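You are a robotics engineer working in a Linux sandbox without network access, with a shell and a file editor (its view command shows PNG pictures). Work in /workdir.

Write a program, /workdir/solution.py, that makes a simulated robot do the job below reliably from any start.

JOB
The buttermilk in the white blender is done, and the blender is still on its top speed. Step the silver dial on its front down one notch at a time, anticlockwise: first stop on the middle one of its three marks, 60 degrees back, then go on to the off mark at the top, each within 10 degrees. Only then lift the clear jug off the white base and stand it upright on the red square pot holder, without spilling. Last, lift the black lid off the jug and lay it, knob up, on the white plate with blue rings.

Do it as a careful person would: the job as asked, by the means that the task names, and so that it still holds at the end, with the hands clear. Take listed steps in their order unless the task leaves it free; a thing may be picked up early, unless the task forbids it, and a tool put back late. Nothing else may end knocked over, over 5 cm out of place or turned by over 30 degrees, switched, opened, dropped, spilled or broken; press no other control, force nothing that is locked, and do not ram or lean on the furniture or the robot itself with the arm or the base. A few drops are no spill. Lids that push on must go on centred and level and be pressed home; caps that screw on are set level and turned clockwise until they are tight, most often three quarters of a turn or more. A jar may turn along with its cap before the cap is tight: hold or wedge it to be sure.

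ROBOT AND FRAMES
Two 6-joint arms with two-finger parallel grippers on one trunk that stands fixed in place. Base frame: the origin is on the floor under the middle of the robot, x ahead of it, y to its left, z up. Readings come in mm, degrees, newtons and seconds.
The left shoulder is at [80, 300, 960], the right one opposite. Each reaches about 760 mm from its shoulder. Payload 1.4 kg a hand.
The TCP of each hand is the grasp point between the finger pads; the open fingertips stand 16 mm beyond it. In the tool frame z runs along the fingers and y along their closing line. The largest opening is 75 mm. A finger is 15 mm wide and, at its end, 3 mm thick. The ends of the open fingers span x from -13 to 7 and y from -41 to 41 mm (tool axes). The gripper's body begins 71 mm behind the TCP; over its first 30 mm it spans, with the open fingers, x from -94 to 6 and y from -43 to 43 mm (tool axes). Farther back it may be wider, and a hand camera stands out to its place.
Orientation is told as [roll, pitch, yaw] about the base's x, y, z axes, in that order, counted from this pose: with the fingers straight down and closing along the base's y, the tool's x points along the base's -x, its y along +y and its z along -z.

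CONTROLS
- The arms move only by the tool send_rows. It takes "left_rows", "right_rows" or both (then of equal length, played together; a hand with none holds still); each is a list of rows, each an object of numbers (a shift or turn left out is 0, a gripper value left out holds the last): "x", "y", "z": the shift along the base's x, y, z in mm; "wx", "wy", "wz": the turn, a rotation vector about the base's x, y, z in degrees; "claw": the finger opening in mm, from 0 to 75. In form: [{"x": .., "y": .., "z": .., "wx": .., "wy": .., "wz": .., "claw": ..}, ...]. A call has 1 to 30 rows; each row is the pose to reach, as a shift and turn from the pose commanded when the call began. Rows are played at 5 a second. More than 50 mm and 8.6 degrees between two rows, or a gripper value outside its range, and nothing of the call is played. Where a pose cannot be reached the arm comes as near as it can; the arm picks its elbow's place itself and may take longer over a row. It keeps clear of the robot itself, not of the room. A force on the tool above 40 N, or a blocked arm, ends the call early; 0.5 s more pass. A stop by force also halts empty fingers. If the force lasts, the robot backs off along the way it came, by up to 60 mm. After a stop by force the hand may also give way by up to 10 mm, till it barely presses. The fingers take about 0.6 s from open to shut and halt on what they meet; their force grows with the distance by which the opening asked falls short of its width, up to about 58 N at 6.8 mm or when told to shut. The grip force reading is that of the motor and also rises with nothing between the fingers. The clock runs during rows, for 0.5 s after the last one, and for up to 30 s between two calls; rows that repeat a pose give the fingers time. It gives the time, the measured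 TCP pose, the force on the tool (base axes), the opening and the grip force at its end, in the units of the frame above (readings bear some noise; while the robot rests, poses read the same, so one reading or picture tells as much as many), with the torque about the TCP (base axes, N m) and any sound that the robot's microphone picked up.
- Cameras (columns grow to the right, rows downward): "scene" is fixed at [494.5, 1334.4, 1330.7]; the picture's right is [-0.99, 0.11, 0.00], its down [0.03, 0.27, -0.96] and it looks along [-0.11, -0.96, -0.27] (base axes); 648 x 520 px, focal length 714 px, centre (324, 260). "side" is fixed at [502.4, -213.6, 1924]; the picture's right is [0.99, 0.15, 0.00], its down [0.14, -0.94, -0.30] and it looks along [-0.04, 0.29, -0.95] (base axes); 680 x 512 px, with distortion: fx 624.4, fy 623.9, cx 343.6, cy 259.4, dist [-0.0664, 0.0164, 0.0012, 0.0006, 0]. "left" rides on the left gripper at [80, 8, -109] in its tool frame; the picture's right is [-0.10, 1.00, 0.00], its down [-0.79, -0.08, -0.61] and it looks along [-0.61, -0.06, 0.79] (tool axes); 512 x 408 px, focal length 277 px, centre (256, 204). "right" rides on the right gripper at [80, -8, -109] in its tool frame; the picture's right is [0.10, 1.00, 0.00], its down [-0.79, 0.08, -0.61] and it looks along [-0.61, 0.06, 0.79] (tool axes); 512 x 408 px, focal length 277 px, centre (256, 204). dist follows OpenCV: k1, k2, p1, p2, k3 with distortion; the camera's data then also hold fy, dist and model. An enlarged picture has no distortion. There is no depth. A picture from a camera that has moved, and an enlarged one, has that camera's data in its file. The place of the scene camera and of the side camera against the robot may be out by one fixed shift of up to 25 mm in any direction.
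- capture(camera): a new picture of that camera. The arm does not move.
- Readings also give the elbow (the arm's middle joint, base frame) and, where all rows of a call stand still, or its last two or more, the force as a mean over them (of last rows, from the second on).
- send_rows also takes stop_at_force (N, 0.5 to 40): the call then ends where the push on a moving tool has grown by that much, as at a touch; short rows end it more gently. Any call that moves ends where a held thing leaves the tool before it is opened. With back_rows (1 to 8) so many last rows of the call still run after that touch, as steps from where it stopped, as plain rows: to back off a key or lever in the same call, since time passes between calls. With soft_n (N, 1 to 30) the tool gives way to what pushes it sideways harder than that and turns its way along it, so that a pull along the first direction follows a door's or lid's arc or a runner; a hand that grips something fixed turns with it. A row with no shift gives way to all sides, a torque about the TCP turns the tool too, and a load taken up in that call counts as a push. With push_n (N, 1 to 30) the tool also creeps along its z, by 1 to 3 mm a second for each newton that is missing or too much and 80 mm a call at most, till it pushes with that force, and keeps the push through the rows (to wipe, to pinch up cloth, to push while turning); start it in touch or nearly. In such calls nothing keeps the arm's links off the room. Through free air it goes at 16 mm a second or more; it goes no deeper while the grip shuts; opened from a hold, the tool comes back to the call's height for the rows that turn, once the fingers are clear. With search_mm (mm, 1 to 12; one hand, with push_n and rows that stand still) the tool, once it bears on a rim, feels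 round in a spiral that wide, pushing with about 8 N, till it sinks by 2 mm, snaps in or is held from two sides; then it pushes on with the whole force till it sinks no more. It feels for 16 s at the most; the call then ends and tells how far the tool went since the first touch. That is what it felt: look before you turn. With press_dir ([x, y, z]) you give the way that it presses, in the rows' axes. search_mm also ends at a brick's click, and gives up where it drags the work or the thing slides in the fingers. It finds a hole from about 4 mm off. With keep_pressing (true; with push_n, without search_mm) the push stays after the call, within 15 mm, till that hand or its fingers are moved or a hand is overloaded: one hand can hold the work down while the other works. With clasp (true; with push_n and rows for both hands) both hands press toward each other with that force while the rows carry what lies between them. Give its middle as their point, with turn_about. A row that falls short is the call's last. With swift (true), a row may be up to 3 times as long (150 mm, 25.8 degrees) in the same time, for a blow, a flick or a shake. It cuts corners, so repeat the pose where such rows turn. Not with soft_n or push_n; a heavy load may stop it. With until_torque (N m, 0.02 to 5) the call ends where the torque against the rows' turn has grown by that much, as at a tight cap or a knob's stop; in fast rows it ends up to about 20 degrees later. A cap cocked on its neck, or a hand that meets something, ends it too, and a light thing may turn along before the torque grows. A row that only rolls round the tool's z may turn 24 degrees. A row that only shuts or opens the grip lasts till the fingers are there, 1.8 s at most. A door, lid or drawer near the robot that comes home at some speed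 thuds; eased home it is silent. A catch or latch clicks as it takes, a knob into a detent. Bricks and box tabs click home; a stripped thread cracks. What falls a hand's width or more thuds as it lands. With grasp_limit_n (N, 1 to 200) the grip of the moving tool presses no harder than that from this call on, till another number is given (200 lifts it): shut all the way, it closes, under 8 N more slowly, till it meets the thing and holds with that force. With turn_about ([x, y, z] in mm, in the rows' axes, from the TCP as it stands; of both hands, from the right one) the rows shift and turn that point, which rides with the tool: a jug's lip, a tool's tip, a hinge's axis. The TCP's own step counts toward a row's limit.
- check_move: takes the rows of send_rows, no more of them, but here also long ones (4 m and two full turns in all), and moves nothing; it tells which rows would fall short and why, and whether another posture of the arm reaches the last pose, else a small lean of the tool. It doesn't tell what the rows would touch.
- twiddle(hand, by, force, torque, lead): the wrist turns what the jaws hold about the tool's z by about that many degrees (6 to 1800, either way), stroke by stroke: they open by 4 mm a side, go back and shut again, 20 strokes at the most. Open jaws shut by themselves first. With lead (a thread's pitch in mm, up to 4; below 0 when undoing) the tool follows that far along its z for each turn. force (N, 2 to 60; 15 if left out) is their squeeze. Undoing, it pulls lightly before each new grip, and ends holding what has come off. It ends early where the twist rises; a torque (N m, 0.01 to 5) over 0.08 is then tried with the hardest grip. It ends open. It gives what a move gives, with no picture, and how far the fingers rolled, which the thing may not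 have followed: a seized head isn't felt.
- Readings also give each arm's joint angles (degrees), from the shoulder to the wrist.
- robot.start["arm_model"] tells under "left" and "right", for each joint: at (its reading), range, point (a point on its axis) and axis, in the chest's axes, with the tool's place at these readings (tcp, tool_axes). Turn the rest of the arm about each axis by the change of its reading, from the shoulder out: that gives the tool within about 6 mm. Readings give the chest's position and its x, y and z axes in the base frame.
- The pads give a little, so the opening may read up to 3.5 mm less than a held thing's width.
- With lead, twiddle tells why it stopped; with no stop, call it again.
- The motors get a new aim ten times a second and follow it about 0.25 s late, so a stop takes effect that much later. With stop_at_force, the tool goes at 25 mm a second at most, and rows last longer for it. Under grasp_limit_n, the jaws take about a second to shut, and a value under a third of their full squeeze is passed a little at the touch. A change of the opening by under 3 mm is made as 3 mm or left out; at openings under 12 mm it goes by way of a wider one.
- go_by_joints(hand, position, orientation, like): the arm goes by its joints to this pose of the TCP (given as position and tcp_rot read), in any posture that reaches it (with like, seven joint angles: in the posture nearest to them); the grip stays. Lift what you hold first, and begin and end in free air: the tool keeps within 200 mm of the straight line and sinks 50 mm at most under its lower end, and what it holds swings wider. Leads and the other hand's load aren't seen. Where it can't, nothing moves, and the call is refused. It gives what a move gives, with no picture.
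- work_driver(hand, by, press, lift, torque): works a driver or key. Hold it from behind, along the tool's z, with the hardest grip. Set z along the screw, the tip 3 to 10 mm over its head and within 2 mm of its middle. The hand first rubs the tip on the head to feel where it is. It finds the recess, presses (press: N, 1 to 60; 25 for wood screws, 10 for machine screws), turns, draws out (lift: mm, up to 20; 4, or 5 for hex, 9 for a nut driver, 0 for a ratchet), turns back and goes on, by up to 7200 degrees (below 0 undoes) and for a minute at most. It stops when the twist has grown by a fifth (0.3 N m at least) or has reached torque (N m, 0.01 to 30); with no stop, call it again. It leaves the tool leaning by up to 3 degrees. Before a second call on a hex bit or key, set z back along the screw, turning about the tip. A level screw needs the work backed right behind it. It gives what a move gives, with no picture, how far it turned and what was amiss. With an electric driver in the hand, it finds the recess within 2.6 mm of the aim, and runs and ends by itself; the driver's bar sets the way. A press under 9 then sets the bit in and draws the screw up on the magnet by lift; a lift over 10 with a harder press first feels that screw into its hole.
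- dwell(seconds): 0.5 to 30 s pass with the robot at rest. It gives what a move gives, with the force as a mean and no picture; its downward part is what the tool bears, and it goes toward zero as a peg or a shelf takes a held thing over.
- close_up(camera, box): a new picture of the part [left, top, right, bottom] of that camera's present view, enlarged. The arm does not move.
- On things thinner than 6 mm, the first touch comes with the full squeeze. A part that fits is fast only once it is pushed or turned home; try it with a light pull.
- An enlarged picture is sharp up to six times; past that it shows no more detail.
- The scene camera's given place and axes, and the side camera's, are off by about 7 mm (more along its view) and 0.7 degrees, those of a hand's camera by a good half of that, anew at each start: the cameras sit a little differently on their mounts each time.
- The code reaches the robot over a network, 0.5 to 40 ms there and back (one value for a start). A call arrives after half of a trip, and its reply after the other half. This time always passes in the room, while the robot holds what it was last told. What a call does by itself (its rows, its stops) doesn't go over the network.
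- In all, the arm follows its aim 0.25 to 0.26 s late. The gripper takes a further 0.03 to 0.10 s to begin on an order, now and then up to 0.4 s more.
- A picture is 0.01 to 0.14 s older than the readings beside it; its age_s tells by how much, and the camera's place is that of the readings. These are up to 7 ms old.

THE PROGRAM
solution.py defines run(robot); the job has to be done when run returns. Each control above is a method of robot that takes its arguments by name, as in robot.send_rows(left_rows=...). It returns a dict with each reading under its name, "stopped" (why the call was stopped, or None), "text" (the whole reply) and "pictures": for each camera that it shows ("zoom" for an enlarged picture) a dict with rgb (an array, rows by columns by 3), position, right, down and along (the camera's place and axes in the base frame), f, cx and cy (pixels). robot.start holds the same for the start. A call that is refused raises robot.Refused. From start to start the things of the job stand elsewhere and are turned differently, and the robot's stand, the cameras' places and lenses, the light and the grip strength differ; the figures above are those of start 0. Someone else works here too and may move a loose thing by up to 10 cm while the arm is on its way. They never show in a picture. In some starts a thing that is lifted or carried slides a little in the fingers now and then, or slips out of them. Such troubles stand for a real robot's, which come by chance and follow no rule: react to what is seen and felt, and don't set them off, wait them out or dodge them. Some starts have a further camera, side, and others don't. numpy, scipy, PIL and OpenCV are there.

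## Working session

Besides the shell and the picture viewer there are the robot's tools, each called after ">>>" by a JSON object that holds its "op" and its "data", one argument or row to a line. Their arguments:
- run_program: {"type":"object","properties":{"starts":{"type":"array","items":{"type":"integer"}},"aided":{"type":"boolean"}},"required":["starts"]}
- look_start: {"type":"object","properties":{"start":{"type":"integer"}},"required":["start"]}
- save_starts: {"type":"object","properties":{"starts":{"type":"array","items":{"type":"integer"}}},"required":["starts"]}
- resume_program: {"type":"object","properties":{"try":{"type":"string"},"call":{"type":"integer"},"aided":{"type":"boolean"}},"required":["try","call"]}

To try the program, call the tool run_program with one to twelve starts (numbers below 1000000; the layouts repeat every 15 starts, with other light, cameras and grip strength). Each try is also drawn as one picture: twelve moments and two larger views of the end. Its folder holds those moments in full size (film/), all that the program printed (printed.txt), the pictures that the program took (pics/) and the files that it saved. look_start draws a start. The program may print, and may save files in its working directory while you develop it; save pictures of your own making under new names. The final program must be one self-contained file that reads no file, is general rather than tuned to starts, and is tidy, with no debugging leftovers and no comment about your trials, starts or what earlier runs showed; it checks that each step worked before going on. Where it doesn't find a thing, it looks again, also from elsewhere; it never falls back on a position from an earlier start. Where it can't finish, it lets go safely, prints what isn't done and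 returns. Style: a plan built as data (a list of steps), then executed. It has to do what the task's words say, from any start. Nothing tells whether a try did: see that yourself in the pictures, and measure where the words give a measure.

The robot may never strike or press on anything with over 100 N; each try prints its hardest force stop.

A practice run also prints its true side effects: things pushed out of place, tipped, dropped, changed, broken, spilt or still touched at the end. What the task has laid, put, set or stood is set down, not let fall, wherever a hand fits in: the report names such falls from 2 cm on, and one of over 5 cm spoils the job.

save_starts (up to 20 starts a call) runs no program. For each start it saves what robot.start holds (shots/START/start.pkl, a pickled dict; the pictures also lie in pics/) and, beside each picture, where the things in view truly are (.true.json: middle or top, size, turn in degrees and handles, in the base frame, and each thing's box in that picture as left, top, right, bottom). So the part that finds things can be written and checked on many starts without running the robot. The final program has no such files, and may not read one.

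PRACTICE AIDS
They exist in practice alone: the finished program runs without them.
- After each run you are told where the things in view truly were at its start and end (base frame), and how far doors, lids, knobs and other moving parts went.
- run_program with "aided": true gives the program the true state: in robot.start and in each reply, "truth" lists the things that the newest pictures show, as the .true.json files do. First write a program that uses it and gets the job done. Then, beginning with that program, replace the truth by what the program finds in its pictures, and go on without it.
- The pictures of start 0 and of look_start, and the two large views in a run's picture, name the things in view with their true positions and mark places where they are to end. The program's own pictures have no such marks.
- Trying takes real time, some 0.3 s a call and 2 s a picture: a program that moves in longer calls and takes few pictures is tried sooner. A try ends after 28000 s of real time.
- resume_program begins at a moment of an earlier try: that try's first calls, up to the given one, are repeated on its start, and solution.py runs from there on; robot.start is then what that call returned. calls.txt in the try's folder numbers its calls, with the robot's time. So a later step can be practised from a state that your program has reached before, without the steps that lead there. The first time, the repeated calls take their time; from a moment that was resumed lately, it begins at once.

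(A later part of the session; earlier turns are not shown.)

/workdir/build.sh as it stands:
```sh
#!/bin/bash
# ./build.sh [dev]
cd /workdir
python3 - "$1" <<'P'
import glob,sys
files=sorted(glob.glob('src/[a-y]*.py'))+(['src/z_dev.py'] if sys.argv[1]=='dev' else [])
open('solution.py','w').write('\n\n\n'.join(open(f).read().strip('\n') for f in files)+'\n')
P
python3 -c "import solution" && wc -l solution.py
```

```bash
cd /workdir && sed -n 331,800p src/e_job.py; cat src/z_dev.py
```

```text
        arm.reach(self.dial_grasp(excess / 2, 45))
        self.read_dial()
        arm.reach(self.dial_grasp(excess / 2), 8)
        arm.grip(25, 33, "dial")
        centre, axis = self.blender.at(DIAL.place), self.blender.turn @ DIAL_AXIS
        arm.play([arm.aim.swung(centre, -axis * angle) for angle in np.linspace(0, excess, 14)[1:]])
        arm.release(55)
        arm.move(arm.aim.moved(-55 * axis), pace=15)

    def check_dial(self, mark):
        self.right.wait(2)
        require(abs(self.read_dial() - mark) <= DIAL_TOLERANCE, "the dial is off its mark")

    # Taking the jug and the lid

    def find_jug(self):
        if self.jug is None:
            self.jug = Pose(self.blender.at(BASE_HEIGHT * UP), self.blender.turn)
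        guesses = [self.jug.moved(spin=UP * yaw) for yaw in (-15, 0, 15)]
        viewpoints = [Pose(self.jug.at(place), self.jug.turn @ tool_turn(0, -70, 0))
                      for place in ((-150, -120, 120), (-170, -170, 170), (-190, -80, 150))]
        pose = seek(self.right, JUG, guesses, (2, 2, 10), viewpoints, THE_JUG.claw)
        require(pose is not None, "the jug is nowhere to be seen")
        self.jug = pose

    def handle_grasp(self, pitch, distance=0):
        return Pose(self.jug.at(HANDLE_GRIP + (HANDLE_DEPTH - distance, 0, 0)), self.jug.turn @ tool_turn(0, -pitch, 5))

    def take_jug(self):
        arm = self.right
        pitch = max((85, 90), key=lambda pitch: min(5, arm.chain.margin(self.handle_grasp(pitch).moved(70 * UP))))
        arm.reach(self.handle_grasp(pitch, 66 + HANDLE_DEPTH))
        self.jug = sight(arm.look(), "handle", HANDLE_BEND, self.jug, (4, 18, 18), (1, 0.5, 0), 3)
        arm.reach(self.handle_grasp(pitch, 31 + HANDLE_DEPTH), 12)
        self.jug = sight(arm.look(), "handle", HANDLE_BEND, self.jug, (3, 8, 8), (0, 0, 0), 2)
        arm.reach(self.handle_grasp(pitch), 8)
        self.carry = JugCarry(arm, self.jug)

    def knob_grasp(self, pitch, back=0, up=0):
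        yaw = heading(self.lid.place - self.left.shoulder)
        turn = self.lid.turn @ tool_turn(0, -pitch, yaw)
        corner = self.lid.at(yawed(yaw) @ (-back, 0, KNOB_FOOT + 1.5 + up))
        return Pose(corner - turn @ FINGER_CORNER, turn)

    def knob_pitch(self):
        def room(pitch):
            return min(8, self.left.chain.margin(self.knob_grasp(pitch, up=55)))
        return max((35, 40, 45, 50, 55), key=room)

    def seek_lid(self):
        pitch = self.knob_pitch()
        viewpoints = [self.knob_grasp(pitch, 90, 75), self.knob_grasp(pitch - 12, 50, 90)]
        return seek(self.left, LID, [self.lid], (5, 5, 0), viewpoints, WIDE_OPEN)

    def find_lid(self):
        """Look where the lid was left, and failing that all over the counter."""
        pose = self.seek_lid()
        if pose is None:
            self.rest("left")
            self.lid, _ = search_for(self.left, THE_FALLEN_LID)
            pose = self.seek_lid()
        require(pose is not None, "the lid is nowhere to be seen")
        self.lid = pose

    def take_lid(self):
        arm, pitch = self.left, self.knob_pitch()
        arm.reach(self.knob_grasp(pitch, 30, 25))
        self.lid = sight(arm.look(), "lid", LID, self.lid, (15, 15, 15), (2, 2, 0), 3)
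        arm.reach(self.knob_grasp(pitch, 0, 8), 10)
        self.lid = sight(arm.look(), "lid", LID, self.lid, (6, 6, 6), (1, 1, 0), 2)
        arm.reach(self.knob_grasp(pitch), 4)
        self.carry = Carry(arm, THE_LID, self.lid)

    # Carrying and setting down

    def watch_over(self, landmark):
        self.watch = Watch(self.arms[landmark.side], landmark)
        self.target = level(self.watch.pose.place) + COUNTER * UP

    def relate_to_blender(self):
        """Put the target in the right hand's terms, by way of the blender that both hands see."""
        seen, support = scan(self.left.look(), THE_BLENDER)
        offset = seen.own(self.watch.pose.place) if support > SURE else self.blender.own(self.target)
        self.target = self.blender.at(level(offset))

    def best_swing(self):
        """The swing that leaves most room to the joints, and between the hand and the blender."""
        carry, arm = self.carry, self.carry.arm
        natural = heading(self.target - arm.shoulder) - heading(carry.pose.place - arm.shoulder)

        def merit(swing):
            tool = carry.tool_for(upright(self.target + carry.cargo.seat * UP, swing))
            above = tool.moved(UP * (carry.place - self.target))
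            tool = tool.moved(tool.turn @ (carry.foot - carry.stance.place))
            room = min(12, arm.chain.margin(tool, tool.moved(-60 * tool.turn[:, 2]), above))
            if carry.cargo is THE_JUG:
                gaps = np.linalg.norm((tool.at(HAND_CORNERS) - self.blender.place)[:, :2], axis=1) - BASE_RADIUS
                room = min(room, (gaps.min() - 10) / 3)
            return room - abs(swing - natural) / 15
        return max(range(-60, 81, 10), key=merit)

    def carry_over(self):
        carry = self.carry
        carry.rise()
        carry.go(level(self.target) + UP * (carry.pose.place[2] + carry.cargo.lift), self.best_swing())

    def lift(self):
        self.carry.take_weight()
        self.carry_over()

    def measure(self, landed=False):
        """The cargo's offset from its seat, as the watching hand sees it."""
        carry = self.carry
        carry.arm.wait(0.5)
        carry.inspect()
        pose = self.watch.spot(carry.cargo, [pose.moved(-self.target) for pose in carry.postures()], landed)
        if pose is not None:
            offset = carry.seen_as(pose)
            self.target = carry.place - offset
        return carry.place - self.target - carry.cargo.seat * UP

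    def lower(self):
        carry, cargo = self.carry, self.carry.cargo
        self.watch.confirm(self.watch.arm.zoom(self.watch.rim, 30))
        for height in cargo.heights + cargo.heights[-1:] * 3:
            carry.go(self.target + UP * (cargo.seat + height))
            miss = level(self.measure())
            if height == cargo.heights[-1] and np.linalg.norm(miss) < 8:
                break
        carry.bear(carry.aim.moved(-miss))
        carry.land()
        for _ in range(ATTEMPTS):
            if np.linalg.norm(self.measure(landed=True)) > ON_TARGET:
                raise Astray(f"the {cargo.name} has come down beside its place")
            if not carry.leaning:
                return
            carry.tip_back()
        raise Trouble(f"the {cargo.name} cannot be stood up")

    def set_down(self):
        """Bring the cargo down on the landmark, and follow the landmark if it is moved meanwhile."""
        for _ in range(ATTEMPTS):
            try:
                return self.lower()
            except Astray as trouble:
                print(f"Looking again: {trouble}.")
            self.carry.rise()
            before = self.watch.pose.place
            self.watch.find()
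            self.target = self.target + level(self.watch.pose.place - before)
            self.carry_over()
        raise Trouble(f"the {self.carry.cargo.name} does not come to rest on the {self.watch.landmark.name}")

    def leave(self, pose):
        """Note where the hand has left its cargo."""
        if self.carry.cargo is THE_JUG:
            self.jug = pose
        else:
            self.lid = pose
        self.carry = None

    def release(self):
        arm = self.carry.arm
        self.leave(self.carry.let_go())
        arm.back_off()

    def check_placed(self, cargo):
        pose = self.watch.spot(cargo, [upright((0, 0, 0))], landed=True)
        require(pose is not None and np.linalg.norm(level(pose.place)) < WELL_ON,
                f"the {cargo.name} is not squarely on the {self.watch.landmark.name}")
        if cargo is THE_JUG:
            top = self.watch.frame.at(pose.place + LID_SEAT * UP)
            self.lid = upright(level(top) + UP * (COUNTER + cargo.seat + LID_SEAT))

    # After trouble

    def put_down(self):
        """Free the hand that carries. What has slipped out is expected at the nearer end of its way."""
        carry = self.carry
        if carry is None:
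            return
        seat = Pose(self.target + carry.cargo.seat * UP, carry.aim.turn @ carry.pose.turn)
        gone, to_go = (np.linalg.norm(level(end.place - carry.place)) for end in (carry.pose, seat))
        if not carry.held:
            return self.leave(carry.pose if gone < to_go else seat)
        if gone > ON_TARGET:
            self.carry_over()
            carry.go(seat.place + UP * carry.cargo.heights[-1])
        carry.land()
        if carry.leaning:
            carry.tip_back()
        self.release()

    def withdraw(self):
        for arm in self.arms.values():
            if arm.gripping:
                arm.release(min(WIDE_OPEN, arm.opening + 20))
            arm.back_off()
        self.blender = None


PLAN = [
    ("raise the hands", [(Job.rest, "left", "right")]),
    ("turn the dial to its middle mark", [(Job.find_blender,), (Job.turn_dial, 60), (Job.check_dial, 60)]),
    ("turn the dial to the off mark", [(Job.find_blender,), (Job.turn_dial, 0), (Job.check_dial, 0)]),
    ("stand the jug on the pot holder", [
        (Job.find_blender,), (Job.watch_over, THE_POT_HOLDER), (Job.relate_to_blender,), (Job.find_jug,),
        (Job.take_jug,), (Job.lift,), (Job.set_down,), (Job.release,), (Job.check_placed, THE_JUG)]),
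    ("lay the lid on the plate", [
        (Job.rest, "right"), (Job.watch_over, THE_PLATE), (Job.find_lid,),
        (Job.take_lid,), (Job.lift,), (Job.set_down,), (Job.release,), (Job.check_placed, THE_LID)]),
    ("take the hands clear", [(Job.rest, "left", "right")]),
]
RECOVERY = [(Job.put_down,), (Job.withdraw,), (Job.rest, "left", "right")]


def attempt(job, steps):
    try:
        for step, *arguments in steps:
            step(job, *arguments)
    except Trouble as trouble:
        print(f"Trouble: {trouble}.")
        return False
    return True


def accomplish(job, steps):
    """Try the steps a few times; after each trouble the hands are freed and drawn away."""
    for _ in range(ATTEMPTS):
        if attempt(job, steps):
            return True
        if not any(attempt(job, RECOVERY) for _ in range(ATTEMPTS)):
            break
    return False


def run(robot):
    job = Job(robot)
    for index, (_, steps) in enumerate(PLAN):
        if not accomplish(job, steps):
            print("Not done: " + "; ".join(goal for goal, _ in PLAN[index:]) + ".")
            return
    print("Done.")
# ---------------------------------------------------------------- dev only
import pickle, traceback, time, builtins, os
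np.set_printoptions(suppress=True, precision=1, linewidth=220)
_LOG, _FITS, _STATE = [], [], {}
def dbg(*a): open('dbg.txt', 'a').write(' '.join(map(str, a)) + '\n')
def print(*a): builtins.print(*a); dbg('PRINT', *a)
class _Spy:
    def __init__(s, r): s.r = r; s.start = r.start; s.Refused = r.Refused; s.last = dict(r.start)
    def __getattr__(s, name):
        def call(**kw):
            r = getattr(s.r, name)(**kw); s.last.update(r); _LOG.append((name, _STATE.get('step', ''), kw, dict(r)))
            h = kw.get('hand') or kw.get('camera') or ('left' if 'left_rows' in kw else 'right' if 'right_rows' in kw else None)
            L = s.last; line = f"[{len(_LOG)}] t={L['clock']} {name} {h or ''}"
            if h in ('left', 'right') and 'camera' not in kw:
                line += f" p={L[h+'_position']} r={L[h+'_tcp_rot']} F={L[h+'_wrist_force']} w={L[h+'_grip_width']} g={L[h+'_finger_force']} q={np.array(L[h+'_joint angles'])[[0,1,3,4,5,6]]}"
                c = _STATE['job'].carry if 'job' in _STATE else None
                if c is not None and c.arm.side == h: line += f" foot={Pose(np.array(L[h+'_position']), tool_turn(*L[h+'_tcp_rot'])).at(c.foot)}"
            line += ' '.join([''] + [l for l in r['text'].split('\n') if 'heard' in l.lower()]) + (f" STOPPED {r['stopped']}" if r['stopped'] else '')
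            if _STATE.get('reach'): line += f" to_go {_STATE['reach'][1].place - L[h+'_position']}"
            dbg(line)
            tr = r.get('truth')
            if tr and 'camera' in kw:
                for t in (tr['things'] if isinstance(tr, dict) else tr):
                    if t['name'] in ('blender jug', 'blender lid', 'pot holder', 'dinner plate', 'mixer grinder speed dial'):
                        dbg('      TRUE', t['name'], t['centre'], 'tilt', t.get('tilt'), 'yaw', t.get('yaw'), 'z', t.get('foot_top_z'), t.get('now', ''), t.get('handles', ''))
            return r
        return call
_NAMES = {id(v): k for k, v in list(globals().items()) if isinstance(v, list) and v and isinstance(v[0], Part)}
_locate, _view_init, _dial_angle = locate, View.__init__, dial_angle
def _vi(self, picture, tool, lens, opening):
    _view_init(self, picture, tool, lens, opening); self.rgb = picture['rgb']; self.call = len(_LOG); self.opening = opening
View.__init__ = _vi
def locate(view, shape, guesses, spread, sway, step=5.0):
    t = time.time(); s = _locate(view, shape, guesses, spread, sway, step); name = _NAMES.get(id(shape), 'TIPS')
    if s.pose is not None:
        d = s.pose.place - guesses[0].place if len(guesses) == 1 else ''
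        dbg(f"    fit {name} {s.support:.2f} at {s.pose.place} moved {d} rot {rotation_vector(s.pose.turn) if name != 'TIPS' else -guesses[0].own(s.pose.place)} {time.time()-t:.1f}s")
        _FITS.append(dict(call=view.call, name=name, pose=tuple(s.pose), support=s.support, guesses=[tuple(g) for g in guesses], spread=spread, sway=sway, step=step, error=view.lens.error.copy(), tool=tuple(view.tool), opening=view.opening, stage=_STATE.get('step')))
    return s
def dial_angle(view, blender):
    a = _dial_angle(view, blender); dbg('    dial', np.array(a)); return a
def _traced(f):
    def g(job, *a):
        _STATE.update(step=f.__name__, job=job); dbg('==', f.__name__, *[getattr(x, 'name', x) for x in a]); return f(job, *a)
    return g
PLAN = [(goal, [(_traced(s[0]), *s[1:]) for s in steps]) for goal, steps in PLAN]
RECOVERY = [(_traced(s[0]), *s[1:]) for s in RECOVERY]
_reach = Arm.reach
def reach(a, goal, stride=30):
    _STATE['reach'] = (a, goal); _reach(a, goal, stride); _STATE['reach'] = None
    dbg(f'    reached miss {a.pose.place - goal.place} lag {a.aim.place - a.pose.place}')
Arm.reach = reach
_bear, _rehang = Carry.bear, JugCarry.rehang
def bear(c, aim, *a):
    _bear(c, aim, *a); dbg(f"      aim {aim.place} lag {c.place - aim.place}")
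Carry.bear = bear
def rehang(c, pose):
    _rehang(c, pose); dbg(f"    REHANG lean {c.lean} |{np.linalg.norm(c.lean):.0f}| place {c.place} tcp in jug {c.hang.own(np.zeros(3))} pivot {c.arm.pose.turn @ (c.foot - c.stance.place)}")
JugCarry.rehang = rehang
_run = run
def run(robot):
    spy = _Spy(robot)
    try: _run(spy)
    except Exception: print(traceback.format_exc())
    pickle.dump((dict(robot.start), _LOG), open('log.pkl', 'wb')); pickle.dump(_FITS, open('fits.pkl', 'wb'))
def replay(path, n):
    """Feed the first n logged replies, then go live (for resume_program)."""
    global run
    inner = run
    def run(robot):
        st, log = pickle.load(open(path + '/log.pkl', 'rb')); k = [0]
        class R:
            start = st; Refused = robot.Refused
            def __getattr__(s, name):
                def call(**kw):
                    if k[0] < n:
                        e = log[k[0]]; k[0] += 1; assert e[0] == name, (k[0], e[0], name); return e[3]
                    return getattr(robot, name)(**kw)
                return call
        inner(R())
```

```bash
cd /workdir && cp -r src src_ctx7 && ./build.sh dev && awk 'length>120{print FILENAME": "FNR": "length}' src/[a-y]*.py; cat res.py; cat off.py | head -40
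```

```text
1217 solution.py
src/e_job.py: 89: 121
"""python3 res.py RUN: short digest per start"""
import sys,glob,re,os
for d in sorted(glob.glob(f'runs/{sys.argv[1]}_start*'),key=lambda d:int(d.split('start')[1])):
    L=open(d+'/dbg.txt').read().split('\n'); out=[d.split('start')[1]]; step=''; lifts=0; tilts=[]; first=None; ws=[]
    for l in L:
        if l.startswith('== '): step=l[3:]; lifts+=step.startswith('lift')
        if 'TRUE blender jug' in l:
            m=re.search(r'tilt (\d+) yaw (\S+)',l)
            if step.startswith(('lift','set_down')) and lifts==1:
                tilts.append(int(m[1]))
                if first is None: first=m[2]
        m=re.search(r'^\[(\d+)\].* w=(\S+) g=(\S+).*foot',l)
        if m and step.startswith(('lift','set_down')):
            w=float(m[2])
            if not(14.5<w<18.5 or 48<w<52.5): ws.append((int(m[1]),w))
    low=[(re.search(r'fit (\w+) (\S+)',l).groups()) for l in L if l.startswith('    fit') and float(l.split()[2])<.72]
    print(*out,'yaw at grip',first,'tilts',''.join(f'{t:x}' if t<16 else '!' for t in tilts),'widths',ws,'low',low,[l[6:] for l in L if l.startswith('PRINT')])
"""python3 off.py RUN: true end offsets (aided runs)"""
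from ih import *
import sys
for d in sorted(glob.glob(f'runs/{sys.argv[1]}_start*'),key=lambda d:int(d.split('start')[1])):
    s=d.split('start')[1]; st,log,fits=load(sys.argv[1],s); T={}; first={}; J=None
    for n,step,kw,r in log:
        tr=r.get('truth')
        if not tr or 'camera' not in kw: continue
        for t in (tr['things'] if isinstance(tr,dict) else tr): T[t['name']]=t; first.setdefault(t['name'],t)
        if step=='check_placed' and J is None: J=true_jug(r)
    p=T['pot holder']; y=np.radians(p['yaw']); c=np.array(p['centre'][:2])
    est=[f for f in fits if f['name']=='COLLAR'][-1]; pad=[f for f in fits if f['name']=='POT_HOLDER'][-1]
    print(s,'pad yaw',round(p['yaw']),'moved',np.round(c-first['pot holder']['centre'][:2]),'jug-truthmid',np.round(J.place[:2]-c),'seen',np.round((est['pose'][0]-pad['pose'][0])[:2]),'lid',np.round(np.array(T['blender lid']['centre'])-T['dinner plate']['centre']))
```

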